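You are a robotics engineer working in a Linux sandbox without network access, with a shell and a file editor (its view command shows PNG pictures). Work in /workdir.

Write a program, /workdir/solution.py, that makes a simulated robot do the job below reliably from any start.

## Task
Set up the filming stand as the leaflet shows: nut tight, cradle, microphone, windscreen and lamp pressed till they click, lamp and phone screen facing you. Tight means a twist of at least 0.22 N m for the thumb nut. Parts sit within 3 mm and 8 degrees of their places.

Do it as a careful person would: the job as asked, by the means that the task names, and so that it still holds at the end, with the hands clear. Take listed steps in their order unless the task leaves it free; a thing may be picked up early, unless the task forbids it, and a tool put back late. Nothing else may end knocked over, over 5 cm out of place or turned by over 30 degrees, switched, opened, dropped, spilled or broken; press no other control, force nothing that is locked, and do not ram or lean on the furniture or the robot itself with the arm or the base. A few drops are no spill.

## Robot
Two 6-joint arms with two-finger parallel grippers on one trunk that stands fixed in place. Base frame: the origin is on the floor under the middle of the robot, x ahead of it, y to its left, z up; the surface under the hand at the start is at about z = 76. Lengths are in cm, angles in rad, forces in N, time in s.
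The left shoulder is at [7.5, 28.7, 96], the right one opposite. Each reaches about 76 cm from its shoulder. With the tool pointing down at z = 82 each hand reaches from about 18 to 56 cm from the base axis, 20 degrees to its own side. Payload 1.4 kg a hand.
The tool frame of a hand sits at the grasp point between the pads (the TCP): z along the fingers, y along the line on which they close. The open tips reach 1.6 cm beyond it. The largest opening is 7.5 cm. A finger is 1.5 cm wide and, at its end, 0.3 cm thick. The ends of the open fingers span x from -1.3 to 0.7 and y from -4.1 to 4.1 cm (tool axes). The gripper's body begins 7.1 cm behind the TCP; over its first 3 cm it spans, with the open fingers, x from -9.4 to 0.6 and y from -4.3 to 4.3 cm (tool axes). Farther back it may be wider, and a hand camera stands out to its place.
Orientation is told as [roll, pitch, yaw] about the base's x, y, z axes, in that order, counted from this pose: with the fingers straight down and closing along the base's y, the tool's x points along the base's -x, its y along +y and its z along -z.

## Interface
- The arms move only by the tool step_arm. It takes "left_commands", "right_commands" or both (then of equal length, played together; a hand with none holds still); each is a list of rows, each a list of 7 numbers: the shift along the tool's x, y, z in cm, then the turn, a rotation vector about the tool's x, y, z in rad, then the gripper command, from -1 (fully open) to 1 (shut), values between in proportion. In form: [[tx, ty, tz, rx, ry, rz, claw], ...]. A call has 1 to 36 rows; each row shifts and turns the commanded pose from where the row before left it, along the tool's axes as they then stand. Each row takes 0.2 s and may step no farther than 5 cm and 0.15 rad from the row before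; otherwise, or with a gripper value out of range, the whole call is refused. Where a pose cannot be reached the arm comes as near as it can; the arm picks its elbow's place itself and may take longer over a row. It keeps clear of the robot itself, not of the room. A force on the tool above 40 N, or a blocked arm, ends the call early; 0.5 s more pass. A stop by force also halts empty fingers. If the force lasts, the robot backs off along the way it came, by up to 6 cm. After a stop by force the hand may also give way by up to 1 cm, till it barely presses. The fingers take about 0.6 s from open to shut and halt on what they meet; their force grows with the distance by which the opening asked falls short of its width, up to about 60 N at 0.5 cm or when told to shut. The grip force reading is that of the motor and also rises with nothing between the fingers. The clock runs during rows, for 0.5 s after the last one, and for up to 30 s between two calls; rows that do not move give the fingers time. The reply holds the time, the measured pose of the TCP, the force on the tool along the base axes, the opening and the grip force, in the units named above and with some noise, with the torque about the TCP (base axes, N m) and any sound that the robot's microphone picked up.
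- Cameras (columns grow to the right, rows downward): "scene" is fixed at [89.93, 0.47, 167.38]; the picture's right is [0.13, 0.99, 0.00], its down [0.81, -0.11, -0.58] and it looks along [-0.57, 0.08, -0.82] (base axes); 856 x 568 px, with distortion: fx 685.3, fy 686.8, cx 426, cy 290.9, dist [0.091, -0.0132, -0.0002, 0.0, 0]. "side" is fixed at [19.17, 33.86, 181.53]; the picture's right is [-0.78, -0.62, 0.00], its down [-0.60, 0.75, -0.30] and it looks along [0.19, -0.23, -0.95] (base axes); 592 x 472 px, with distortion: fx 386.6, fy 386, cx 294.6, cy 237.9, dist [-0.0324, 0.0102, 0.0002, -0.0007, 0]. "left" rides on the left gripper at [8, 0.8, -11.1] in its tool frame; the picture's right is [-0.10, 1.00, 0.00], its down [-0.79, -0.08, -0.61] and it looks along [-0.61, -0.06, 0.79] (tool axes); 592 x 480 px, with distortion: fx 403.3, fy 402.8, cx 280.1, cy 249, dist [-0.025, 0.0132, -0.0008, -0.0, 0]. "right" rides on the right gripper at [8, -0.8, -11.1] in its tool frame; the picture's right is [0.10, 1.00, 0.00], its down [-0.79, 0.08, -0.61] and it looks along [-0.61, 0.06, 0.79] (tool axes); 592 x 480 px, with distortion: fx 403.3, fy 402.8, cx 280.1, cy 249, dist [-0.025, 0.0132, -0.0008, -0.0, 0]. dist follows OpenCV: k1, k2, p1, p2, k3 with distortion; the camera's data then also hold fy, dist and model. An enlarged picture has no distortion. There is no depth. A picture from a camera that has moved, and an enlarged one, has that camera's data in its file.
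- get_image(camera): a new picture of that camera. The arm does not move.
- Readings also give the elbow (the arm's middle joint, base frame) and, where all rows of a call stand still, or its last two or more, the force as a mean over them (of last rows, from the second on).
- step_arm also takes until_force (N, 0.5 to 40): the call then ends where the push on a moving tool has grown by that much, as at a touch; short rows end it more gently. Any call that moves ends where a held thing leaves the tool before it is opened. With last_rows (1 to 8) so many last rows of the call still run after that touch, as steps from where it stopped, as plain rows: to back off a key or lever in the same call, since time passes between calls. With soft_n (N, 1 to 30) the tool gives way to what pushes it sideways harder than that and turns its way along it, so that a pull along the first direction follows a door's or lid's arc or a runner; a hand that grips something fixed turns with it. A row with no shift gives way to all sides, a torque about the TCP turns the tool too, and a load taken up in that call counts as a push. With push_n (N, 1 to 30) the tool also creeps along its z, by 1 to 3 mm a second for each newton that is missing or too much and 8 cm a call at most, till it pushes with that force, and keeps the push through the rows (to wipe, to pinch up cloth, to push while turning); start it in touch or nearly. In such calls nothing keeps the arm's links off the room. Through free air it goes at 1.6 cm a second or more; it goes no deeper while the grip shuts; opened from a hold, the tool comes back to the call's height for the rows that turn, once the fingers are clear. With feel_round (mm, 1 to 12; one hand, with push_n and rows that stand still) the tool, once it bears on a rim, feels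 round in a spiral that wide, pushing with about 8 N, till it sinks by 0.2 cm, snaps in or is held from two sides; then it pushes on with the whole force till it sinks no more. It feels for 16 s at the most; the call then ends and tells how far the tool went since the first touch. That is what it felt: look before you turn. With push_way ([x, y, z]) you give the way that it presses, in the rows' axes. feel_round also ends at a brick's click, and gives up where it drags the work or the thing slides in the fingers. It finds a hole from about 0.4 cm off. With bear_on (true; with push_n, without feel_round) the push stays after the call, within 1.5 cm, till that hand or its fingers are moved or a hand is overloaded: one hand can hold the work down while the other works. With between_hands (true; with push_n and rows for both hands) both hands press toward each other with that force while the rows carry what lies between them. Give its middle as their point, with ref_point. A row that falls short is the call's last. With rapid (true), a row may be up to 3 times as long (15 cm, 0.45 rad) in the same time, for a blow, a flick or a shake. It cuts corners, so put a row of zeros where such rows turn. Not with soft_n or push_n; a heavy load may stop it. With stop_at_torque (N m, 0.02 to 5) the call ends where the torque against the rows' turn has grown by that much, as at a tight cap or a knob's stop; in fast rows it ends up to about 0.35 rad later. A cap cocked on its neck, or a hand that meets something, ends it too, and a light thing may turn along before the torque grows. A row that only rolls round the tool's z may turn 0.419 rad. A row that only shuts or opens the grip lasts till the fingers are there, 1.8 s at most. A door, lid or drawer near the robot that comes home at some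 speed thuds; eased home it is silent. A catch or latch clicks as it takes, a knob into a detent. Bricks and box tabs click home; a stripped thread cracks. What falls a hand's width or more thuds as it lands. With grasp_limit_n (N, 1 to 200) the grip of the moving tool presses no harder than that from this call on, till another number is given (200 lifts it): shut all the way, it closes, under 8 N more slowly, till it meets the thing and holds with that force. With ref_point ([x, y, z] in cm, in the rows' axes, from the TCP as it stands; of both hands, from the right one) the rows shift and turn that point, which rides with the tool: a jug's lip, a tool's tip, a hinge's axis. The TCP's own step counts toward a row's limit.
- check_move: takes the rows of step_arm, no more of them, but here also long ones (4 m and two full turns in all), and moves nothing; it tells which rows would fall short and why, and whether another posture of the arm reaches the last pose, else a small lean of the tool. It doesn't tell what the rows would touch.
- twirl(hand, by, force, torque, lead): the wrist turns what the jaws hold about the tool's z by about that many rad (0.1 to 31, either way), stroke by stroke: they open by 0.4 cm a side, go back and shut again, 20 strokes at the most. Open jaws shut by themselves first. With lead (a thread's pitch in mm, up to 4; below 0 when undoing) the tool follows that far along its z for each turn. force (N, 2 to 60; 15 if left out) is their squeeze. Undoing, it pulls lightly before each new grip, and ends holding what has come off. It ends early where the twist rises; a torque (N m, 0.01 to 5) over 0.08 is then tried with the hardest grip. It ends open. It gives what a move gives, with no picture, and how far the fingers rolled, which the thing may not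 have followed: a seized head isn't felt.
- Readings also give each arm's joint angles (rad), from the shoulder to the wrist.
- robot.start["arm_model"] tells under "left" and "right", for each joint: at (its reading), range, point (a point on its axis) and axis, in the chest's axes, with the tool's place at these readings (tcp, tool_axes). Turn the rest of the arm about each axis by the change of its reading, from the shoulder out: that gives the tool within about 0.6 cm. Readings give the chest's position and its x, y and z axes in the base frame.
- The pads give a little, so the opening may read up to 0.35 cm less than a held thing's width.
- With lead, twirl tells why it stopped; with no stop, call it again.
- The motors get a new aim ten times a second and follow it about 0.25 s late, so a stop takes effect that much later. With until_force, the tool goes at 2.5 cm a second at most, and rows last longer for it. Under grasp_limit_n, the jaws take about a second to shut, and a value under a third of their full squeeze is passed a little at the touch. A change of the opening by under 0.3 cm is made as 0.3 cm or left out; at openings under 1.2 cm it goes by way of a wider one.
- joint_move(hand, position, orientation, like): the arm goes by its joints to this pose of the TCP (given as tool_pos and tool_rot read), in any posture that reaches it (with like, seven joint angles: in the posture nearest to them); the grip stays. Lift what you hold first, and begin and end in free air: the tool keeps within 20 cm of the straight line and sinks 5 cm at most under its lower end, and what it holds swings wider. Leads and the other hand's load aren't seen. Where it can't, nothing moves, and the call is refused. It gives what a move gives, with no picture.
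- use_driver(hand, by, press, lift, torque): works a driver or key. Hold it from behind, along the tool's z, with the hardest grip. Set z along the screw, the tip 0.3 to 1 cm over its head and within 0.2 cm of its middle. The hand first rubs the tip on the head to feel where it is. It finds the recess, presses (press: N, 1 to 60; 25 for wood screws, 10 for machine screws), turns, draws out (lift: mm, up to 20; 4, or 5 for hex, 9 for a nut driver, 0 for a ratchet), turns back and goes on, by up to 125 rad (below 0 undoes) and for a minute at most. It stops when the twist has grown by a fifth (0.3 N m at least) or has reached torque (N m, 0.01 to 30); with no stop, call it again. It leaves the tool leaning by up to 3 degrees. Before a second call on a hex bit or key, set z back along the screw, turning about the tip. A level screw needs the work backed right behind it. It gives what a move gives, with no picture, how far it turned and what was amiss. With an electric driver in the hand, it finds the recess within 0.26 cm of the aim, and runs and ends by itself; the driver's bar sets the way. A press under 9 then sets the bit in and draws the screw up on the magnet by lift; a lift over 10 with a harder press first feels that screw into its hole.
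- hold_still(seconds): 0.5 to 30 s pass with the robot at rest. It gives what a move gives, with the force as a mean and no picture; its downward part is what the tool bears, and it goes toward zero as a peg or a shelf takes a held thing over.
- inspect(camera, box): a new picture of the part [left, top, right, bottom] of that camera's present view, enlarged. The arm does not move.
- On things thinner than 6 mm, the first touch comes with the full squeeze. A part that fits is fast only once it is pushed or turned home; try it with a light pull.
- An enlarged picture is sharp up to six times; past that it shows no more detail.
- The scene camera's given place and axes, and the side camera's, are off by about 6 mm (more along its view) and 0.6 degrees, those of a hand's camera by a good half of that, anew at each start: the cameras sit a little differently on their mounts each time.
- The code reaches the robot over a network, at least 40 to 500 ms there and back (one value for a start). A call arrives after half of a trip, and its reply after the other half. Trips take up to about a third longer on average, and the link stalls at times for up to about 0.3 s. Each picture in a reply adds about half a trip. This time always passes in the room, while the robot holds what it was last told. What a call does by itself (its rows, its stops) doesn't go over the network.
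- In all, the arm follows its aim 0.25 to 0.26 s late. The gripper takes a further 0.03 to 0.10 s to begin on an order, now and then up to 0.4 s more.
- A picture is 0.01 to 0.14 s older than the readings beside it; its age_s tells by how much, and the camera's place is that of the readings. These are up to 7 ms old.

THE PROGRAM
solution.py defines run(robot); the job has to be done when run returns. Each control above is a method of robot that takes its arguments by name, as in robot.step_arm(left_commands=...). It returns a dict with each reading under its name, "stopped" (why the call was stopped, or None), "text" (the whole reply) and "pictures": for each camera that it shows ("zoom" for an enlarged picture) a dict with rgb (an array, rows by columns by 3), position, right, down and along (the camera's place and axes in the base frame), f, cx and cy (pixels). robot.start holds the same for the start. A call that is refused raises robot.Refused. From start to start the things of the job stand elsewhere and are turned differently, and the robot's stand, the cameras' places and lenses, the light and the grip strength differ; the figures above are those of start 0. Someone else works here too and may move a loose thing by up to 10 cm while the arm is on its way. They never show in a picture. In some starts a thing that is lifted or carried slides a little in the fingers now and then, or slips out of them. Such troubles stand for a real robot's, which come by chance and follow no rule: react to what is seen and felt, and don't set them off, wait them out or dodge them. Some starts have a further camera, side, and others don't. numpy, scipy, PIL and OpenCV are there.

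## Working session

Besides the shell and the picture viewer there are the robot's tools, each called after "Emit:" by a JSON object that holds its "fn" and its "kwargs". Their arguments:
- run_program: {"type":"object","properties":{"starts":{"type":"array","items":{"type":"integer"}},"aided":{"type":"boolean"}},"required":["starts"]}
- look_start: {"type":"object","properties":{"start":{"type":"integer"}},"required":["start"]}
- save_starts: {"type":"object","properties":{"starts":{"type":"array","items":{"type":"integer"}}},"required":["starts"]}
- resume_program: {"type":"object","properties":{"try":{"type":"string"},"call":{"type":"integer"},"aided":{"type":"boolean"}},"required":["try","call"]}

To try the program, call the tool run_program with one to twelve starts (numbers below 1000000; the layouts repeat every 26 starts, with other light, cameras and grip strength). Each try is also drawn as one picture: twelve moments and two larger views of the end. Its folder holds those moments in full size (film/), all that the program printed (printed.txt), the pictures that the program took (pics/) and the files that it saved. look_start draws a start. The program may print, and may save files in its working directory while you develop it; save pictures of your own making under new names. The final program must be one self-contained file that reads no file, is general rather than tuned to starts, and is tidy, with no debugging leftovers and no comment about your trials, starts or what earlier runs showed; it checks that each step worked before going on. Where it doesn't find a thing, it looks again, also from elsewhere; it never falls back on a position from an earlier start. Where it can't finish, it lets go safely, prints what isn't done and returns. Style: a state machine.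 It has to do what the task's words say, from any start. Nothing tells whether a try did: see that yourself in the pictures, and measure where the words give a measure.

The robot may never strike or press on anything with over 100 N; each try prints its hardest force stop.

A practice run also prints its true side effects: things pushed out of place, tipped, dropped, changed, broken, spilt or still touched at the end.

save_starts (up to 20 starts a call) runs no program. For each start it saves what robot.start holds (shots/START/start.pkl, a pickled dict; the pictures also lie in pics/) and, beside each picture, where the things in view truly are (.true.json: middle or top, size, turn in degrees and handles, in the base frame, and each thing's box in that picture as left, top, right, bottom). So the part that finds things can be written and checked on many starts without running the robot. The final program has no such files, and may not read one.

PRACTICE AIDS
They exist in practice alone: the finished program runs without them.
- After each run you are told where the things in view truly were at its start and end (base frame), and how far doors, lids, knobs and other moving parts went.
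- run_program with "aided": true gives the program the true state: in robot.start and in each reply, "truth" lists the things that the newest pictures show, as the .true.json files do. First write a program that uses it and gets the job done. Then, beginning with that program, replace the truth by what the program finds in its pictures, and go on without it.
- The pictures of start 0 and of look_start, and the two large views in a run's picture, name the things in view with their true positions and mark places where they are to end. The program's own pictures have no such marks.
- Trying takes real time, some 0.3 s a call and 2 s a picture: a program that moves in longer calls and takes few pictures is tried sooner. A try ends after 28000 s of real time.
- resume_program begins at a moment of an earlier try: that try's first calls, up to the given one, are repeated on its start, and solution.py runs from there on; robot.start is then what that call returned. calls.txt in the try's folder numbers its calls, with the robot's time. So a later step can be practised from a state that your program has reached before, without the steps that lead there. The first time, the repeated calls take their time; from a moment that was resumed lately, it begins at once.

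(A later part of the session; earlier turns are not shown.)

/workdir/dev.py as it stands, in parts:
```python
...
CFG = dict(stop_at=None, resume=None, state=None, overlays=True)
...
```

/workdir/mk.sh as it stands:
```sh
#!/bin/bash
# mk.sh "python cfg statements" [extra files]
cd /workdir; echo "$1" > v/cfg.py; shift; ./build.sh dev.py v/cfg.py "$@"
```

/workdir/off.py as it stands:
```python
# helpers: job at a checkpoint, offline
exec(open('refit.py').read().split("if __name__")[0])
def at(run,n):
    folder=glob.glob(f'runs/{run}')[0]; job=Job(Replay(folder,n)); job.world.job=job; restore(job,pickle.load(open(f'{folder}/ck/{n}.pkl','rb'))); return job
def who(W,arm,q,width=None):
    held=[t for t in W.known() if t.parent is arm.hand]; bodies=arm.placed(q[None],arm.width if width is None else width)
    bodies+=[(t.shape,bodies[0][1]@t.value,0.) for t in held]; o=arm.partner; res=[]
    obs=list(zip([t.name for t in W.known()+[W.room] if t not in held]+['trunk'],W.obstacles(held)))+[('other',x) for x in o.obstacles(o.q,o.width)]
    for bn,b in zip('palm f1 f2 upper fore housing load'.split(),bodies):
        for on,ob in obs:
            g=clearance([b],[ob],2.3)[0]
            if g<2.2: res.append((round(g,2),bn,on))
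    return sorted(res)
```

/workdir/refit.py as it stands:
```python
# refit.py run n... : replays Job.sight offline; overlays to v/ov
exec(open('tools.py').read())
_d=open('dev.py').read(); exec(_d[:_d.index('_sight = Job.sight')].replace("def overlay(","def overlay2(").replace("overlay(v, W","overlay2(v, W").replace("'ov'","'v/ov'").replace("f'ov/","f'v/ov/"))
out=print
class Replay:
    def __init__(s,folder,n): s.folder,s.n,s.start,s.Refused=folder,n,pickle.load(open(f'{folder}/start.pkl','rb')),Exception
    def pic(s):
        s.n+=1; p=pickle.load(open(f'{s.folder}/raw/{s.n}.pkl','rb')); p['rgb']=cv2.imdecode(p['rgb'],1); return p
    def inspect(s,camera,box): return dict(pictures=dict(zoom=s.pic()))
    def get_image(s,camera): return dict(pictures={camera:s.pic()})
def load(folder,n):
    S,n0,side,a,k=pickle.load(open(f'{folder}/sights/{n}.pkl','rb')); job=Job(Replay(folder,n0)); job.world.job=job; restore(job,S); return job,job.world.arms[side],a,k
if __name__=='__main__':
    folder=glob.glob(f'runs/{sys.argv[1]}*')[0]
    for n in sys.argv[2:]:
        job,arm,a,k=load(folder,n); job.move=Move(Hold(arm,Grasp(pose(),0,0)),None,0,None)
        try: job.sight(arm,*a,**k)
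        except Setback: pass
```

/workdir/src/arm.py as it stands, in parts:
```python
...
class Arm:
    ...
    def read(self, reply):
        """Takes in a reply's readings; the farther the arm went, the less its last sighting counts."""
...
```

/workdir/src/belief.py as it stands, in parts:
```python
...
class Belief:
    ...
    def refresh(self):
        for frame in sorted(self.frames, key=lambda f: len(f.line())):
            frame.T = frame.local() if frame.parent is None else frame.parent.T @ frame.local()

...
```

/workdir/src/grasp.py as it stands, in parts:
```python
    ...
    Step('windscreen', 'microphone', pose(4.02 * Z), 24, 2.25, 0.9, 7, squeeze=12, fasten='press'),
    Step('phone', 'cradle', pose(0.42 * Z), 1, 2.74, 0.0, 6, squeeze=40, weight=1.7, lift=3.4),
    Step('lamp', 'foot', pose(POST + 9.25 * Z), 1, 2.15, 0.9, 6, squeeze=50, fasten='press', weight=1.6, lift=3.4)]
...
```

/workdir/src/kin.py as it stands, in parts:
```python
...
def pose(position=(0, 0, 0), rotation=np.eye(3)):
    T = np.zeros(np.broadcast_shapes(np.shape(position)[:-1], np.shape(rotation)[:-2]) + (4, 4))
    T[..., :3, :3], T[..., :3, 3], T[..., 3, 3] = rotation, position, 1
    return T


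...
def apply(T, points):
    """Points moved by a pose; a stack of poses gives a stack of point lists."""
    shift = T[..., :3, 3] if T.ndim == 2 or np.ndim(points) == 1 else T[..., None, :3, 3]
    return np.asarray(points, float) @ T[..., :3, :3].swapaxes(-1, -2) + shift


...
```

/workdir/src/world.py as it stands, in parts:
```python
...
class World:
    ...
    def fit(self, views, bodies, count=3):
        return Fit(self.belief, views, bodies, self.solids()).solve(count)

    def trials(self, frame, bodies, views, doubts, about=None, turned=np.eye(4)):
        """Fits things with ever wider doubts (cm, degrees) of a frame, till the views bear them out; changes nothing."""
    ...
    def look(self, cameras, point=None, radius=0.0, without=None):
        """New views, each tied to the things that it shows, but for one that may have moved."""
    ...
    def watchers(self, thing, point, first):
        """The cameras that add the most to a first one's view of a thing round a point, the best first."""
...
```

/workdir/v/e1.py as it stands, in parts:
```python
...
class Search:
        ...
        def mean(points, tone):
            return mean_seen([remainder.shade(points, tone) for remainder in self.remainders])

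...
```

```bash
cd /workdir; cat src/belief.py src/vision.py; sed -n 1,58p src/kin.py
```

```text
# ---------------------------------------------------------------- what is known of all poses

class Belief:
    """A tree of frames, with the joint covariance of six error terms for each."""

    def __init__(self):
        self.frames, self.covariance = [], np.zeros((0, 0))

    def add(self, frame):
        self.frames.append(frame)
        self.covariance = np.pad(self.covariance, (0, 6))
        return slice(len(self.covariance) - 6, len(self.covariance))

    def values(self):
        return [frame.value for frame in self.frames]

    def set(self, values, step=None):
        """Takes up earlier values, changed by a step in the error terms."""
        for frame, value in zip(self.frames, values):
            frame.value = value
            if step is not None and step[frame.slot].any():
                frame.nudge(step[frame.slot])
        self.refresh()

    def refresh(self):
        for frame in sorted(self.frames, key=lambda f: len(f.line())):
            frame.T = frame.local() if frame.parent is None else frame.parent.T @ frame.local()

    def spread(self, frame, other, point):
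        """How uncertain a point of one frame is against another frame, along x, y and z."""
        J = np.c_[np.eye(3), -skew(point)] @ (frame.jacobian() - other.jacobian())
        return np.sqrt(np.maximum(np.diag(J @ self.covariance @ J.T), 0))


class Frame:
    """A pose that rides on another; with a shape it is a thing. Its error is a twist in its parent's axes."""

    def __init__(self, belief, name, parent=None, value=np.eye(4), shape=None, blur=-0.04):
        self.belief, self.name, self.parent, self.value, self.shape, self.blur = belief, name, parent, value, shape, blur
        self.slot = belief.add(self)
        self.T = self.basis() @ self.local()

    @property
    def position(self):
        return self.T[:3, 3]

    def basis(self):
        return np.eye(4) if self.parent is None else self.parent.T

    def line(self):
        """This frame and all that it rides on."""
        return [self] + (self.parent.line() if self.parent else [])

    def local(self):
        return self.value

    def nudge(self, step):
        self.value = screw(step) @ self.value

    def twists(self):
        return adjoint(self.basis())

    def jacobian(self):
        """Its twist in the base frame for each of the belief's error terms."""
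        J = np.zeros((6, len(self.belief.covariance)))
        for frame in self.line():
            J[:, frame.slot] = frame.twists()
        return J

    def loosen(self, shift, degrees, about=None):
        """Adds doubt, along and about the axes of a pose (by default the base's axes at its own place)."""
        spreads = np.r_[np.broadcast_to(shift, 3), np.radians(np.broadcast_to(degrees, 3))]
        A = adjoint(inv(self.basis()) @ (pose(self.position) if about is None else about)) * spreads
        self.belief.covariance[self.slot, self.slot] += A @ A.T
        return self

    def fade(self, keep):
        """Keeps only this share of its error's ties to the rest."""
        self.belief.covariance[self.slot] *= keep
        self.belief.covariance[:, self.slot] *= keep

    def put(self, parent, T):
        """Sets it at a pose in the base frame, riding on a parent and free of doubt."""
        self.parent = parent
        self.value = inv(self.basis()) @ T
        self.fade(0)
        self.belief.refresh()
        return self


class Flange(Frame):
    """Where the joints put the tool; its value is what each joint is off from its reading."""

    def __init__(self, belief, parent, chain, doubt):
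        self.chain, self.reading = chain, chain.zero
        super().__init__(belief, 'flange', parent, np.zeros(6))
        belief.covariance[self.slot, self.slot] = np.diag(np.radians(doubt) ** 2)

    def local(self):
        return self.chain.forward(self.reading + self.value)

    def nudge(self, step):
        self.value = self.value + step

    def twists(self):
        return adjoint(self.basis()) @ self.chain.twists(self.reading + self.value)


# ---------------------------------------------------------------- seeing

EDGE_NOISE, SLACKS = 1.2, (24, 14, 8, 4, 2)  # pixels
MODEL_FLAWS = np.array([0.025] * 3 + [0.004] * 3)  # cm and rad


def camera_pose(picture):
    u, _, vt = np.linalg.svd(np.c_[picture['right'], picture['down'], picture['along']])
    return pose(picture['position'], u @ vt)


class Lens:
    """The geometry of a picture from a camera frame."""

    def __init__(self, picture, camera):
        self.camera, self.f, self.size = camera, float(picture['f']), np.array(np.shape(picture['rgb'])[1::-1])
        self.centre = np.array([picture['cx'], picture['cy']], float) - 0.5

    def project(self, points):
        p = apply(inv(self.camera.T), points)
        return self.centre + self.f * p[..., :2] / np.maximum(p[..., 2:], 0.5), p[..., 2]

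    def shows(self, points, others=(), border=4):
        """Which points lie in the picture with none of the other things before them."""
        uv, depth = self.project(points)
        shown = (depth > 3) & (uv > border).all(-1) & (uv < self.size - 1 - border).all(-1)
        for other in others:
            seen, back = np.flatnonzero(shown), inv(other.T)
            shown[seen] = ~other.shape.hides(apply(back, self.camera.position), apply(back, points[seen]), other.blur)
        return shown

    def free_of(self, bodies, grounds=()):
        """Which pixels show none of these bodies, or only the plates of those that are grounds."""
        free = np.ones(self.size[::-1], np.uint8)
        for body in bodies:
            for corners in body.shape.corners[body in grounds:]:
                uv, depth = self.project(apply(body.T, corners))
                if depth.min() > 1:
                    cv2.fillConvexPoly(free, cv2.convexHull(np.clip(uv, -9000, 9000).astype(np.int32)), 0)
        return free


class View(Lens):
    """One picture, without distortion."""

    def __init__(self, picture, camera):
        super().__init__(picture, camera)
        rgb = np.asarray(picture['rgb'], np.uint8)
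        if 'dist' in picture:
            lens = lambda fy: np.array([[self.f, 0, self.centre[0]], [0, fy, self.centre[1]], [0, 0, 1]])
            maps = cv2.initUndistortRectifyMap(lens(picture.get('fy', self.f)), np.array(picture['dist'], float), None,
                                               lens(self.f), tuple(map(int, self.size)), cv2.CV_32FC1)
            rgb = cv2.remap(rgb, *maps, cv2.INTER_CUBIC, borderMode=cv2.BORDER_REPLICATE)
        self.rgb = cv2.GaussianBlur(rgb.astype(np.float32), (0, 0), 0.7)
        self.maps = {}

    def colours(self, uv):
        flat = np.asarray(uv, np.float32).reshape(-1, uv.shape[-2], 2)
        return cv2.remap(self.rgb, flat, None, cv2.INTER_LINEAR, borderMode=cv2.BORDER_REPLICATE).reshape(*uv.shape[:-1], 3)

    def slopes(self):
        """The gradients of brightness and of redness, each with how much it counts."""
        log, slopes = np.log(cv2.GaussianBlur(self.rgb, (0, 0), 0.7) + 14), []
        for channel, faint in ((log.mean(2), 0.035), ((log[..., 0] - log[..., 1]) * 1.5, 0.05)):
            size, angle = cv2.cartToPolar(*(cv2.Sobel(channel, cv2.CV_32F, *d) / 8 for d in ((1, 0), (0, 1))))
            slopes.append((np.uint8(angle * 40.7), np.uint8(255 * size ** 2 / (size ** 2 + faint ** 2))))
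        return slopes

    def response(self, kind, direction):
        """For each slack, how well the pixels show an edge of this kind (0 any, 1 brighter, 2 redder) and direction."""
        if (kind, direction) not in self.maps:
            cosine = np.cos((np.arange(256) + 0.5) / 40.7 - direction * math.pi / 8)
            aligned = np.uint8(255 * (np.maximum(cosine, 0) if kind else cosine) ** 6)
            sharp = np.maximum.reduce([cv2.multiply(cv2.LUT(angle, aligned), size, scale=1 / 255)
                                       for angle, size in (self.slopes[kind - 1:kind] if kind else self.slopes)])
            self.maps[kind, direction] = maps = {}
            for slack in SLACKS:
                wide = cv2.dilate(sharp, np.ones((slack + 1, slack + 1), np.uint8))
                maps[slack] = cv2.GaussianBlur(cv2.resize(wide, None, fx=2 / slack, fy=2 / slack, interpolation=cv2.INTER_AREA), (0, 0), 1)
        return self.maps[kind, direction]


class Outline:
    """The points of a thing's edges that a view should show."""

    def __init__(self, view, body, others=(), spacing=7.0, border=4):
        self.view, self.body, shape = view, body, body.shape
        eye = apply(inv(body.T), view.camera.position)
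        facing = np.einsum('nkc,nc->nk', shape.normals, unit(eye - shape.ends.mean(1)))
        front = facing > 0
        contour = front[:, 0] != front[:, 1]
        keep = np.flatnonzero(contour | (shape.drawn & (facing.min(1) > 0.1)))
        ends = apply(inv(view.camera.T) @ body.T, shape.ends[keep])
        depth = np.maximum(ends[..., 2].mean(1), 8)
        spans = view.f * length(np.cross(ends[:, 1] - ends[:, 0], unit(ends.mean(1)))) / depth + 1e-9
        total = np.r_[0, np.cumsum(spans)]
        marks = np.arange(spacing / 2, total[-1], spacing)
        k = np.searchsorted(total, marks) - 1
        a, b = shape.ends[keep[k], 0], shape.ends[keep[k], 1]
        points = a + (b - a) * ((marks - total[k]) / spans[k])[:, None]
        seen = np.flatnonzero(view.shows(apply(body.T, points), [o for o in others if o is not body], border))
        seen = seen[~shape.hides(eye, points[seen])]
        edge = keep[k[seen]]
        self.points, self.tangents = points[seen], unit(b - a)[seen]
        contrast = (TONES[shape.tones[edge]] * (front[edge] * [1, -1])[..., None]).sum(1)
        self.kind = np.where(contrast[:, 1] != 0, 2, np.where(contrast[:, 0] != 0, 1, 0))
        self.sign = np.where(np.where(self.kind == 2, contrast[:, 1], contrast[:, 0]) < 0, -1.0, 1.0)
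        self.weight = np.where(contour[edge] | (self.kind > 0), 1.0, 0.4)

    def __len__(self):
        return len(self.points)

    def place(self):
        """Pixels, edge normals (toward the brighter or redder side) and pixel motion for a twist of the thing."""
        world = apply(self.body.T, self.points)
        self.uv, depth = self.view.project(world)
        axes = self.view.camera.T[:3, :3].T
        slope = (self.uv - self.view.centre)[..., None] * axes[2]
        motion = (self.view.f * axes[:2] - slope) / np.maximum(depth, 0.5)[:, None, None]
        self.motion = np.concatenate([motion, -motion @ skew(world)], 2)
        along = unit(np.einsum('nij,nj->ni', motion, self.tangents @ self.body.T[:3, :3].T))
        self.normal = np.c_[along[:, 1], -along[:, 0]] * self.sign[:, None]
        return self

    def candidates(self, reach):
        """The strongest edges across each point: their pixels and strengths."""
        across = np.arange(-reach - 2, reach + 3.0)
        along = np.array([-2.0, 0, 2])[:, None, None, None] * np.c_[-self.normal[:, 1], self.normal[:, 0]][:, None]
        colour = self.view.colours(self.uv[:, None] + across[:, None] * self.normal[:, None] + along).mean(0)
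        step, level = colour[:, 2:] - colour[:, :-2], (colour[:, 2:] + colour[:, :-2]) / 2
        size, change = length(step), step / (level + 14)
        agrees = np.where(self.kind[:, None] == 2, change[..., 0] - change[..., 1], change.sum(2)) > 0
        contrast = length(change)[:, 1:-1]
        before, here, after = size[:, :-2], size[:, 1:-1], size[:, 2:]
        strength = contrast ** 2 / (contrast ** 2 + 0.11 ** 2) * ((here >= before) & (here > after) & (here > 3.5))
        strength *= np.where(agrees[:, 1:-1] | (self.kind[:, None] == 0), 1.0, np.where(self.kind == 1, 0.4, 0.1)[:, None])
        offset = across[2:-2] + 0.5 * (before - after) / np.minimum(before - 2 * here + after, -1e-6) * (strength > 0)
        best = np.argsort(-strength, 1)[:, :4]
        self.strengths = np.take_along_axis(strength, best, 1)
        self.found = self.uv[:, None] + np.take_along_axis(offset, best, 1)[..., None] * self.normal[:, None]
        return self

    def misfit(self, tolerance):
        """Distance to the likeliest edge (pixels), and how far it is to be trusted."""
        gaps = ((self.found - self.uv[:, None]) * self.normal[:, None]).sum(2)
        trust = self.strengths / (1 + (gaps / tolerance) ** 2) ** 2
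        rows, best = np.arange(len(gaps)), trust.argmax(1)
        return gaps[rows, best], trust[rows, best]


class Fit:
    """Changes the belief, within its doubts, till the things' edges lie on those in the views."""

    def __init__(self, belief, views, bodies, others=()):
        self.belief, self.home, self.others = belief, belief.values(), others
        self.pairs = [(v, b) for v in views for b in bodies if len(Outline(v, b, others, 9.0, -15)) > 2]
        doubts, ways = np.linalg.eigh(belief.covariance)
        root = ways * np.sqrt(np.maximum(doubts, 0))
        twists = [(b.jacobian() - v.camera.jacobian()) @ root for v, b in self.pairs]
        _, sizes, ways = np.linalg.svd(np.vstack([np.zeros((1, len(root))), *twists]), full_matrices=False)
        ways = ways[:max(1, (sizes > 1e-6).sum())].T
        self.root, self.twists = root @ ways, {pair: t @ ways for pair, t in zip(self.pairs, twists)}
        self.state = np.zeros(ways.shape[1])
        self.quality, self.shares, self.evidence = 0.0, {}, {}

    def set(self, state):
        self.state = state
        self.belief.set(self.home, self.root @ state)

    def outlines(self, spacing, border=4):
        made = (Outline(view, body, self.others, spacing, border) for view, body in self.pairs)
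        return [o.place() for o in made if len(o) > 1]

    def guesses(self, count):
        """Likely states from a random search that narrows step by step."""
        rng, parts, outlines = np.random.default_rng(0), [], self.outlines(7.0, -15)
        for o in outlines:
            pick = np.flatnonzero(rng.random(len(o)) < max(320 / sum(map(len, outlines)), 25 / len(o)))
            direction = np.round(np.arctan2(o.normal[:, 1], o.normal[:, 0]) * 8 / math.pi).astype(int)
            group = o.kind * 16 + direction % np.where(o.kind, 16, 8)
            parts.append((o.view, o.uv[pick], o.motion[pick] @ self.twists[o.view, o.body], group[pick], o.weight[pick]))
        if not parts:
            return []
        rows = np.vstack([part[2].reshape(-1, len(self.state)) for part in parts])
        spread, ways = np.linalg.eigh(rows.T @ rows / len(rows))
        spread = np.sqrt(np.maximum(spread, 1e-9))
        if spread.max() < 1.5:
            return []
        spread, ways = spread[spread > 0.8], ways[:, spread > 0.8]
        states = np.vstack([0 * spread, 1.2 * rng.standard_normal((2500, len(spread)))])
        for slack in [s for s in SLACKS if s < max(0.7 * spread.max(), 5)]:
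            scores = np.zeros(len(states))
            for view, uv, jacobian, groups, weight in parts:
                moved = (uv[..., None] + jacobian @ ways @ states.T + 0.5) / (slack // 2)
                for g in np.unique(groups):
                    image, k = view.response(g // 16, g % 16)[slack], groups == g
                    u, v = moved[k, 0].astype(int), moved[k, 1].astype(int)
                    inside = (u >= 0) & (v >= 0) & (u < image.shape[1]) & (v < image.shape[0])
                    scores += weight[k] @ np.where(inside, image[v * inside, u * inside], 50) / 255
            scores = scores / sum(part[4].sum() for part in parts) - 0.006 * (states ** 2).sum(1)
            order = np.argsort(-scores)[:400]
            pixels, free, kept = states[order] * spread, np.ones(len(order), bool), []
            while free.any() and len(kept) < 24:
                kept.append(np.argmax(free))
                free &= length(pixels - pixels[kept[-1]]) > max(0.5 * slack, 2.5)
            best = states[order[kept]]
            jitter = rng.standard_normal((60, *best.shape)) * np.minimum(0.4 * slack / spread, 0.6)
            states = np.vstack([best, *(best + jitter * rng.uniform(0.3, 1.2, (60, 1, 1)))])
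        return list(best[:count] @ ways.T)

    def refine(self, tolerances, spacing):
        """Robust least squares from the present state; gives the share of the edges that is borne out."""
        self.quality, self.shares = 0.0, {}
        for tolerance in tolerances:
            outlines = [o.candidates(int(2 * tolerance + 2)) for o in self.outlines(spacing)]
            for _ in range(3):
                information, pull, self.evidence = np.eye(len(self.state)), -self.state, {}
                for o in outlines:
                    (gaps, trust), twists = o.misfit(tolerance), self.twists[o.view, o.body]
                    rows = np.einsum('ni,nij->nj', o.normal, o.motion)
                    weighted = rows.T * trust * o.weight * spacing / 7 / (EDGE_NOISE * tolerance) ** 2
                    self.evidence[o] = weighted @ rows
                    information, pull = information + twists.T @ self.evidence[o] @ twists, pull + twists.T @ weighted @ gaps
                self.set(self.state + np.linalg.solve(information, pull))
                outlines = [o.place() for o in outlines]
        for o in outlines:
            self.shares[o.body] = self.shares.get(o.body, 0) + np.array([o.misfit(1.8)[1] @ o.weight, o.weight.sum()])
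        got, of = sum(self.shares.values(), np.zeros(2))
        self.quality = got / (of + 4)
        return self.quality

    def solve(self, count=3):
        """Searches, refines the best guesses and keeps the one that the views bear out best."""
        results = []
        for guess in [self.state, *self.guesses(count)]:
            self.set(guess)
            results.append((self.refine((3.5, 2.0, 1.3), 12.0) - 0.003 * self.state @ self.state, self.state))
        self.set(max(results, key=lambda r: r[0])[1])
        self.refine((1.6, 1.0), 6.0)
        return self

    def share(self, body):
        got, of = self.shares.get(body, (0, 0))
        return got / (of + 4)

    def support(self, body):
        """How many more of a thing's edge points are borne out than would be by chance."""
        got, of = self.shares.get(body, (0, 0))
        return got - 0.3 * of

    def keep(self):
        """Lessens the belief's doubts by what the views told; no view of a thing is trusted beyond its model."""
        information = np.eye(len(self.state))
        for o, evidence in self.evidence.items():
            flaws, twists = adjoint(pose(apply(o.body.T, o.points.mean(0)))) * MODEL_FLAWS, self.twists[o.view, o.body]
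            information += twists.T @ np.linalg.solve(np.eye(6) + evidence @ flaws @ flaws.T, evidence) @ twists
        self.belief.covariance -= self.root @ (np.eye(len(self.state)) - np.linalg.inv(information)) @ self.root.T

    def drop(self):
        self.belief.set(self.home)


# ---------------------------------------------------------------- geometry (all of it takes stacks as well)

def skew(v):
    K = np.zeros(np.shape(v) + (3,))
    K[..., [2, 0, 1], [1, 2, 0]] = v
    return K - K.swapaxes(-1, -2)


def rot(vector):
    """Rotation matrix of a rotation vector."""
    K, half_turns = skew(vector), np.linalg.norm(vector, axis=-1)[..., None, None] / math.pi
    return np.eye(3) + np.sinc(half_turns) * K + 0.5 * np.sinc(half_turns / 2) ** 2 * K @ K


def rotvec(matrix):
    return Rotation.from_matrix(matrix).as_rotvec()


def pose(position=(0, 0, 0), rotation=np.eye(3)):
    T = np.zeros(np.broadcast_shapes(np.shape(position)[:-1], np.shape(rotation)[:-2]) + (4, 4))
    T[..., :3, :3], T[..., :3, 3], T[..., 3, 3] = rotation, position, 1
    return T


def turn(axis, degrees):
    """Pose of a turn about an axis through the origin."""
    return pose(rotation=rot(np.radians(degrees)[..., None] * axis))


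def half_turn(axis, point):
    return pose(point) @ turn(axis, 180) @ pose(np.negative(point))


def inv(T):
    R = T[..., :3, :3].swapaxes(-1, -2)
    return pose(-(R @ T[..., :3, 3:])[..., 0], R)


def apply(T, points):
    """Points moved by a pose; a stack of poses gives a stack of point lists."""
    shift = T[..., :3, 3] if T.ndim == 2 or np.ndim(points) == 1 else T[..., None, :3, 3]
    return np.asarray(points, float) @ T[..., :3, :3].swapaxes(-1, -2) + shift


def screw(twist):
    """Pose reached along a twist (shift at the origin, rotation vector)."""
    K, angle = skew(twist[..., 3:]), np.linalg.norm(twist[..., 3:], axis=-1)[..., None, None] + 1e-4
    V = np.eye(3) + (1 - np.cos(angle)) / angle ** 2 * K + (angle - np.sin(angle)) / angle ** 3 * K @ K
    return pose((V @ twist[..., :3, None])[..., 0], rot(twist[..., 3:]))


def adjoint(T):
    """Takes twists from a pose's own axes to those that it is given in."""
    A = np.zeros((6, 6))
    A[:3, :3] = A[3:, 3:] = T[:3, :3]
    A[:3, 3:] = skew(T[:3, 3]) @ T[:3, :3]
```

```bash
cd /workdir; cat > t32.py <<'E'
exec(open('off.py').read())
out=lambda *a:None; CFG['overlays']=False
Q=[]
for folder in sorted(glob.glob('runs/041_*')+glob.glob('runs/037_*')):
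    L=open(folder+'/log.txt').read().split('\n'); k=[i for i,l in enumerate(L) if ' phone release' in l]
    if not k: continue
    n=[l.split()[0] for l in L[k[0]:] if 'see phone' in l][0]; row=[]
    for dz in (0,0.08,0.16,0.24):
        job,arm,a,kw=load(folder,n); W=job.world; t=W.things['phone']; t.value=pose(dz*Z)@t.value; W.belief.refresh()
        views=W.look([arm.side]+W.watchers(t,t.position,arm.side)[:1],t.position,5.5,t)
        row.append(W.trials(t,[t],views,[(0.05,0.5)],pose(apply(t.T,t.shape.middle))).fit.quality)
    Q.append(row); print(folder[5:],np.array(row))
print(np.mean(Q,0))
E
python3 t32.py
```

```text
037_start54 [0.78 0.79 0.8  0.73]
037_start65 [0.79 0.83 0.84 0.84]
037_start75 [0.78 0.81 0.83 0.84]
037_start76 [0.66 0.67 0.68 0.68]
037_start77 [0.64 0.66 0.67 0.66]
037_start82 [0.8  0.82 0.83 0.83]
037_start83 [0.71 0.7  0.69 0.68]
037_start94 [0.82 0.83 0.83 0.83]
041_start78 [0.87 0.87 0.87 0.86]
041_start79 [0.77 0.94 0.94 0.94]
041_start80 [0.76 0.76 0.77 0.76]
041_start81 [0.61 0.65 0.7  0.74]
041_start84 [0.6  0.65 0.7  0.73]
041_start85 [0.68 0.67 0.66 0.7 ]
041_start86 [0.83 0.82 0.83 0.83]
041_start87 [0.63 0.74 0.79 0.8 ]
041_start88 [0.69 0.73 0.76 0.78]
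041_start89 [0.86 0.9  0.91 0.92]
[0.74 0.77 0.78 0.79]
```

```bash
cd /workdir; sed -i "s/pose(0.42 \* Z), 1, 2.74,/pose(0.6 * Z), 1, 2.56,/" src/grasp.py; ./mk.sh pass; cat t27.py; echo ------; cat t30.py; cat par.sh; cat exp.py; grep -h "left the tool" runs/03[3567]*/printed.txt runs/041*/printed.txt | cut -d: -f1 | sort | uniq -c; ls -d runs/03[3567]* runs/041* | wc -l
```

```text
# t27.py part starts : routes from fallen poses
exec(open('tools.py').read())
class Fake: pass
part=sys.argv[1]; G=None
def kinds(W,th,rng):
    B=W.board.T; m=pose(-th.shape.middle); home=apply(inv(B)@th.T,th.shape.middle)*[1,1,0]
    def lay(R,xy,z=0):
        T=pose(xy)@R@m; return B@raised(T,z-apply(T,th.shape.cloud)[:,2].min())
    def free(R,sd,head=180):
        for _ in range(400):
            T=lay(turn(Z,rng.uniform(-head,head))@R,home+rng.normal(0,sd,3)*[1,1,0]); c=apply(inv(B)@T,th.shape.middle)
            if abs(c[0])<16 and abs(c[1])<42 and clearance([(th.shape,raised(T,0.2)[None],0.)],W.obstacles([th]),.5)[0]>0.1: return T
    if part=='bar':
        for s in (1,-1): yield f'lean{s}',lay(turn(Y,28*s),home+[s*3.7,rng.normal(0,2),0])
        yield 'flat',free(pose(),5,15); yield 'flip',lay(turn(Y,180),home+[1,1,0],1.03); yield 'flipflat',free(turn(Y,180),5,15)
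        for s in (1,-1): yield f'edge{s}',free(turn(Y,90*s),5,15)
    elif part=='phone':
        for s in (1,-1):
            yield f'lean{s}',lay(turn(Z,90+rng.normal(0,15))@turn(Y,106*s),home+[0,3*s,0]); yield f'flat{s}',free(turn(Y,90*s),8); yield f'flat{s}',free(turn(Y,90*s),8)
    elif part=='lamp':
        for s in (1,-1,1,-1): yield f'flat{s}',free(turn(Y,90*s),10)
    elif part=='remote':
        yield 'up',free(pose(),6); yield 'flip',free(turn(Y,180),6); yield 'flip',free(turn(Y,180),6)
    else:
        for k,R in enumerate(FALLS[part]*(6//len(FALLS[part]))): yield f'f{k%len(FALLS[part])}',free(R,6)
for s in map(int,sys.argv[2:]):
    if s not in (0,4,6,8,10,5,18,19,20,21,15): continue
    r=Fake(); r.start=start(s); W=World(r); P=true_poses(s); W.missing=set(); W.board.put(None,P['board']); rng=np.random.default_rng(s)
    for n,t in W.things.items(): t.put(W.board,P[n])
    line=f"{s} {P['board'][:2,3].round()}"
    for st in STEPS:
        th=W.things[st.part]; seats=W.things[st.on].T@st.seat@turn(Z,np.arange(st.turns)*360/st.turns)
        if st.part==part:
            G=G or usable_grasps(th,W.arms['left'])
            for name,T in list(kinds(W,th,rng)):
                if T is None: continue
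                th.put(W.board,T)
                for slack in (0,.3,.6):
                    R=Route(W,st,[g._replace(slack=g.slack+slack) for g in G],seats,[]); m=R.solve()
                    if m: break
                line+=f' {name}:'+('FAIL'+str(apply(T,th.shape.middle)[:2].round().astype(int).tolist()) if not m else '+'*int(slack/.3))
                while m: line+=m.hold.arm.side[0].upper()+('^' if m.aloft else '_' if m.onward else ''); m=m.onward
            break
        th.put(W.things[st.on],seats[0])
    print(line,flush=True)
------
# t27.py part starts : routes from fallen poses
exec(open('tools.py').read())
class Fake: pass
part=sys.argv[1]; G=None
def kinds(W,th,rng):
    B=W.board.T; m=pose(-th.shape.middle); home=apply(inv(B)@th.T,th.shape.middle)*[1,1,0]
    def lay(R,xy,z=0):
        T=pose(xy)@R@m; return B@raised(T,z-apply(T,th.shape.cloud)[:,2].min())
    def free(R,sd,head=180):
        for _ in range(400):
            T=lay(turn(Z,rng.uniform(-head,head))@R,home+rng.normal(0,sd,3)*[1,1,0]); c=apply(inv(B)@T,th.shape.middle)
            if abs(c[0])<16 and abs(c[1])<42 and clearance([(th.shape,raised(T,0.2)[None],0.)],W.obstacles([th]),.5)[0]>0.1: return T
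    if part=='bar':
        for s in (1,-1): yield f'lean{s}',lay(turn(Y,28*s),home+[s*3.7,rng.normal(0,2),0])
        yield 'flat',free(pose(),5,15); yield 'flip',lay(turn(Y,180),home+[1,1,0],1.03); yield 'flipflat',free(turn(Y,180),5,15)
        for s in (1,-1): yield f'edge{s}',free(turn(Y,90*s),5,15)
    elif part=='phone':
        for s in (1,-1):
            yield f'lean{s}',lay(turn(Z,90+rng.normal(0,15))@turn(Y,106*s),home+[0,3*s,0]); yield f'flat{s}',free(turn(Y,90*s),8); yield f'flat{s}',free(turn(Y,90*s),8)
    elif part=='lamp':
        for s in (1,-1,1,-1): yield f'flat{s}',free(turn(Y,90*s),10)
    elif part=='remote':
        yield 'up',free(pose(),6); yield 'flip',free(turn(Y,180),6); yield 'flip',free(turn(Y,180),6)
    else:
        h0=home
        for k,R in enumerate(FALLS[part]*(6//len(FALLS[part]))):
            home=h0+rng.uniform(0,.8)*(np.array([7.8,0,0])-h0); yield f'f{k%len(FALLS[part])}',free(R,6)
for s in map(int,sys.argv[2:]):

    r=Fake(); r.start=start(s); W=World(r); P=true_poses(s); W.missing=set(); W.board.put(None,P['board']); rng=np.random.default_rng(s)
    for n,t in W.things.items(): t.put(W.board,P[n])
    line=f"{s} {P['board'][:2,3].round()}"
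    for st in STEPS:
        th=W.things[st.part]; seats=W.things[st.on].T@st.seat@turn(Z,np.arange(st.turns)*360/st.turns)
        if st.part==part:
            G=G or usable_grasps(th,W.arms['left'])
            for name,T in list(kinds(W,th,rng)):
                if T is None: continue
                th.put(W.board,T)
                for slack in (0,.3,.6):
                    R=Route(W,st,[g._replace(slack=g.slack+slack) for g in G],seats,[]); m=R.solve()
                    if m: break
                line+=f' {name}:'+('FAIL'+str(apply(T,th.shape.middle)[:2].round().astype(int).tolist()) if not m else '+'*int(slack/.3))
                while m: line+=m.hold.arm.side[0].upper()+('^' if m.aloft else '_' if m.onward else ''); m=m.onward
            break
        th.put(W.things[st.on],seats[0])
    print(line,flush=True)
#!/bin/bash
export OMP_NUM_THREADS=1 OPENBLAS_NUM_THREADS=1
(timeout 560 python3 "$@" $(seq 0 12) > v/o1.txt 2>&1 &  timeout 560 python3 "$@" $(seq 13 25) > v/o2.txt 2>&1; wait); cat v/o1.txt v/o2.txt
def experiment(job, spy):
    """scripted slip-outs: the fingers open a little at some point after the pick"""
    W = job.world; job.survey(); job.shaded = []
    rng = np.random.default_rng(int(spy.start['pictures']['scene']['rgb'].sum()) + CFG.get('seed', 0))
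    by = {s.part: s for s in STEPS}
    def nominal(step): return (W.things['foot'].T if step.on == 'foot' else nominal(by[step.on])) @ step.seat
    seats = job.seats
    job.seats = lambda step: seats(step) if step.on == 'board' else nominal(step) @ turn(Z, np.arange(step.turns) * 360 / step.turns)
    follow, plan = Arm.follow, {}
    def slipping(arm, path, load=None):
        name = job.step.part
        if name in plan and W.holder(job.thing) is arm and load is None:
            path = np.array(path); p = (arm.pose_at(path) @ job.thing.value)[:, :3, 3]
            far = length(p - job.picked_at[0][:3, 3]) > plan[name]
            if far.any():
                k = far.argmax(); out('  SLIP', name, plan.pop(name), p[k])
                follow(arm, path[:k + 1]); arm.claw = float(np.clip(1 - 2 * (arm.width + 0.5) / OPEN, -1, 1))
                follow(arm, np.array([*path[k:k + 4], *[path[min(k + 3, len(path) - 1)]] * 2]))
                if W.holder(job.thing): follow(arm, arm.line(raised(arm.hand.T, 4.0), 0.4))
                raise Setback('scripted slip')
        return follow(arm, path, load)
    Arm.follow = slipping
    def seat():
        out('  RECOVERED' if job.step.part not in plan else '  carry', job.step.part)
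        arm = job.move.hold.arm
        job.carry(arm, job.above(job.step.entry + 1.0, job.move.goal))
        job.sight(arm, HELD, 1)
        job.todo[0] = aside(job.step); job.begin_step(); plan.pop(job.step.part, 0)
        return job.plan
    real = job.seat
    job.seat = lambda: real() if job.step.on == 'board' or job.step.part in ('remote', 'bar', 'lamp') else seat()
    job.todo = [by[n] for n in CFG['parts']]
    for s in job.todo: plan[s.part] = rng.uniform(2.0, 7.0)
    job.check = lambda: None
    for s in list(job.todo):
        job.todo = [s]; job.abandoned = []; job.begin_step(); job.run(job.plan)
      4 bar
      7 cradle
      1 lamp
      6 nut
      1 phone
      2 remote
50
```

```bash
cd /workdir; sed -n '/^class Shape/,/^def clearance/p' src/shape.py
```

```text
class Shape:
    """A thing's edges (to find it in pictures), convex solids (for hiding and clearance) and points on them."""

    def __init__(self, grain=0.5):
        self.ends, self.normals = np.zeros((2, 0, 2, 3))
        self.tones, self.drawn = np.zeros((0, 2), int), np.zeros(0, bool)
        self.grain, self.solids, self.corners, self.cloud = grain, [], [], np.zeros((0, 3))

    def edges(self, a, b, left, right, tones, T, creases=True):
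        """Edges from a to b, with the normals and tones of the faces to their left and right."""
        ends = np.stack([a, b], -2).reshape(-1, 2, 3)
        normals = np.stack([np.broadcast_to(n, np.shape(a)) for n in (left, right)], -2).reshape(-1, 2, 3)
        tones = np.stack([np.broadcast_to(t, np.shape(a)[:-1]) for t in tones], -1).reshape(-1, 2)
        sharp = creases & ((normals[:, 0] * normals[:, 1]).sum(1) < 0.55)
        self.drawn = np.r_[self.drawn, sharp | (tones[:, 0] != tones[:, 1])]
        self.ends = np.concatenate([self.ends, apply(T, ends)])
        self.normals = np.concatenate([self.normals, normals @ T[:3, :3].T])
        self.tones = np.concatenate([self.tones, tones])
        return self

    def solid(self, rings, T=np.eye(4)):
        """The convex solid round these rings."""
        rings = apply(T, rings)
        points = rings.reshape(-1, 3)
        self.corners.append(points)
        planes = np.unique(ConvexHull(points).equations.round(3), axis=0)
        self.solids.append((planes, points.mean(0), length(points - points.mean(0)).max()))
        spans = [*zip(points, np.roll(rings, 1, 1).reshape(-1, 3)), *zip(points, rings[1:].reshape(-1, 3))]
        dense = np.vstack([np.linspace(a, b, 2 + int(length(b - a) / self.grain)) for a, b in spans])
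        self.cloud = np.r_[self.cloud, dense[np.unique((dense / self.grain * 2).round(), axis=0, return_index=True)[1]]]
        self.half = np.ptp(self.cloud, axis=0) / 2
        self.middle = self.cloud.min(0) + self.half
        return self

    def loft(self, rings, tone, T=np.eye(4), solid=True, base=None, creases=True):
        """A skin over rings, from the lowest up; base is the tone of a surface that it rises from."""
        ahead = np.roll(rings, -1, 1)
        faces = unit(np.cross(ahead[1:] - rings[:-1], rings[1:] - ahead[:-1]))
        band = np.broadcast_to(tone, len(faces))
        cap = np.broadcast_to(Z, faces[:1].shape)
        skin = np.concatenate([-cap if base is None else cap, faces, cap])
        tones = np.r_[band[0] if base is None else base, band, band[-1]][:, None]
        self.edges(rings, ahead, skin[1:], skin[:-1], (tones[1:], tones[:-1]), T, creases)
        self.edges(rings[:-1], rings[1:], np.roll(faces, 1, 1), faces, (band[:, None], band[:, None]), T, creases)
        return self.solid(rings[:, ::max(1, rings.shape[1] // 16)], T) if solid else self

    def mark(self, outline, z, inside, outside, T=np.eye(4)):
        """A patch or a hole's rim on a face that looks up."""
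        ring = at_height(outline, z)
        return self.edges(ring, np.roll(ring, -1, 0), Z, Z, (inside, outside), T)

    def samples(self):
        """Points of its edges, with tangents and faces' normals: so many that some fifty lie on a contour."""
        spans = self.ends[:, 1] - self.ends[:, 0]
        total, front = np.r_[0, np.cumsum(length(spans))], self.normals @ np.random.default_rng(0).normal(size=(3, 20)) > 0
        marks = np.arange(0.01, total[-1], (length(spans) @ (front[:, 0] != front[:, 1])).mean() / 48)
        k = np.searchsorted(total, marks) - 1
        return self.ends[k, 0] + unit(spans[k]) * (marks - total[k])[:, None], unit(spans[k]), self.normals[k]

    def look_alikes(self):
        """The turns by right angles after which it fills about the same space."""
        turns = Rotation.create_group('O').as_matrix()
        return pose(rotation=turns[(np.abs(np.abs(turns) @ self.half - self.half) < 1.1).all(1)])

    def hides(self, eye, points, grow=-0.04):
        """Which points are hidden from the eye (both in the shape's frame)."""
        hidden = np.zeros(len(points), bool)
        rays = points - eye
        ways = unit(rays)
        for planes, middle, radius in self.solids:
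            offset = middle - eye
            near = np.flatnonzero(offset @ offset - np.maximum(ways @ offset, 0) ** 2 < (radius + abs(grow)) ** 2)
            if len(near):
                slope = rays[near] @ planes[:, :3].T
                cut = (grow - planes[:, 3] - planes[:, :3] @ eye) / np.where(np.abs(slope) < 1e-9, 1e-9, slope)
                enter = np.where(slope <= -1e-9, cut, 0).max(1)
                leave = np.where(slope > -1e-9, cut, 1).min(1)
                hidden[near] |= (0 < enter) & (enter < np.minimum(leave, 1))
        return hidden

    def distance(self, points, most):
        """For each list of points (in the shape's frame), about how far the nearest lies outside it."""
        gaps = np.full(len(points), float(most))
        owner, k = np.nonzero((np.abs(points - self.middle) < self.half + most).all(-1))
        points = points[owner, k]
        for planes, middle, radius in self.solids if len(owner) else ():
            near = np.flatnonzero(((points - middle) ** 2).sum(1) < (radius + most) ** 2)
            np.minimum.at(gaps, owner[near], (points[near] @ planes[:, :3].T + planes[:, 3]).max(1))
        return gaps

    def gap(self, other, poses, most):
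        """How far another shape keeps from this one at each of these poses (in this one's frame)."""
        gaps = np.full(len(poses), float(most))
        spans = np.abs(poses[:, :3, :3]) @ other.half
        near = (np.abs(apply(poses, other.middle) - self.middle) < self.half + spans + most).all(1)
        if near.any():
            gaps[near] = np.minimum(self.distance(apply(poses[near], other.cloud), most),
                                    other.distance(apply(inv(poses[near]), self.cloud), most))
        return gaps


def clearance(bodies, obstacles, most):
```

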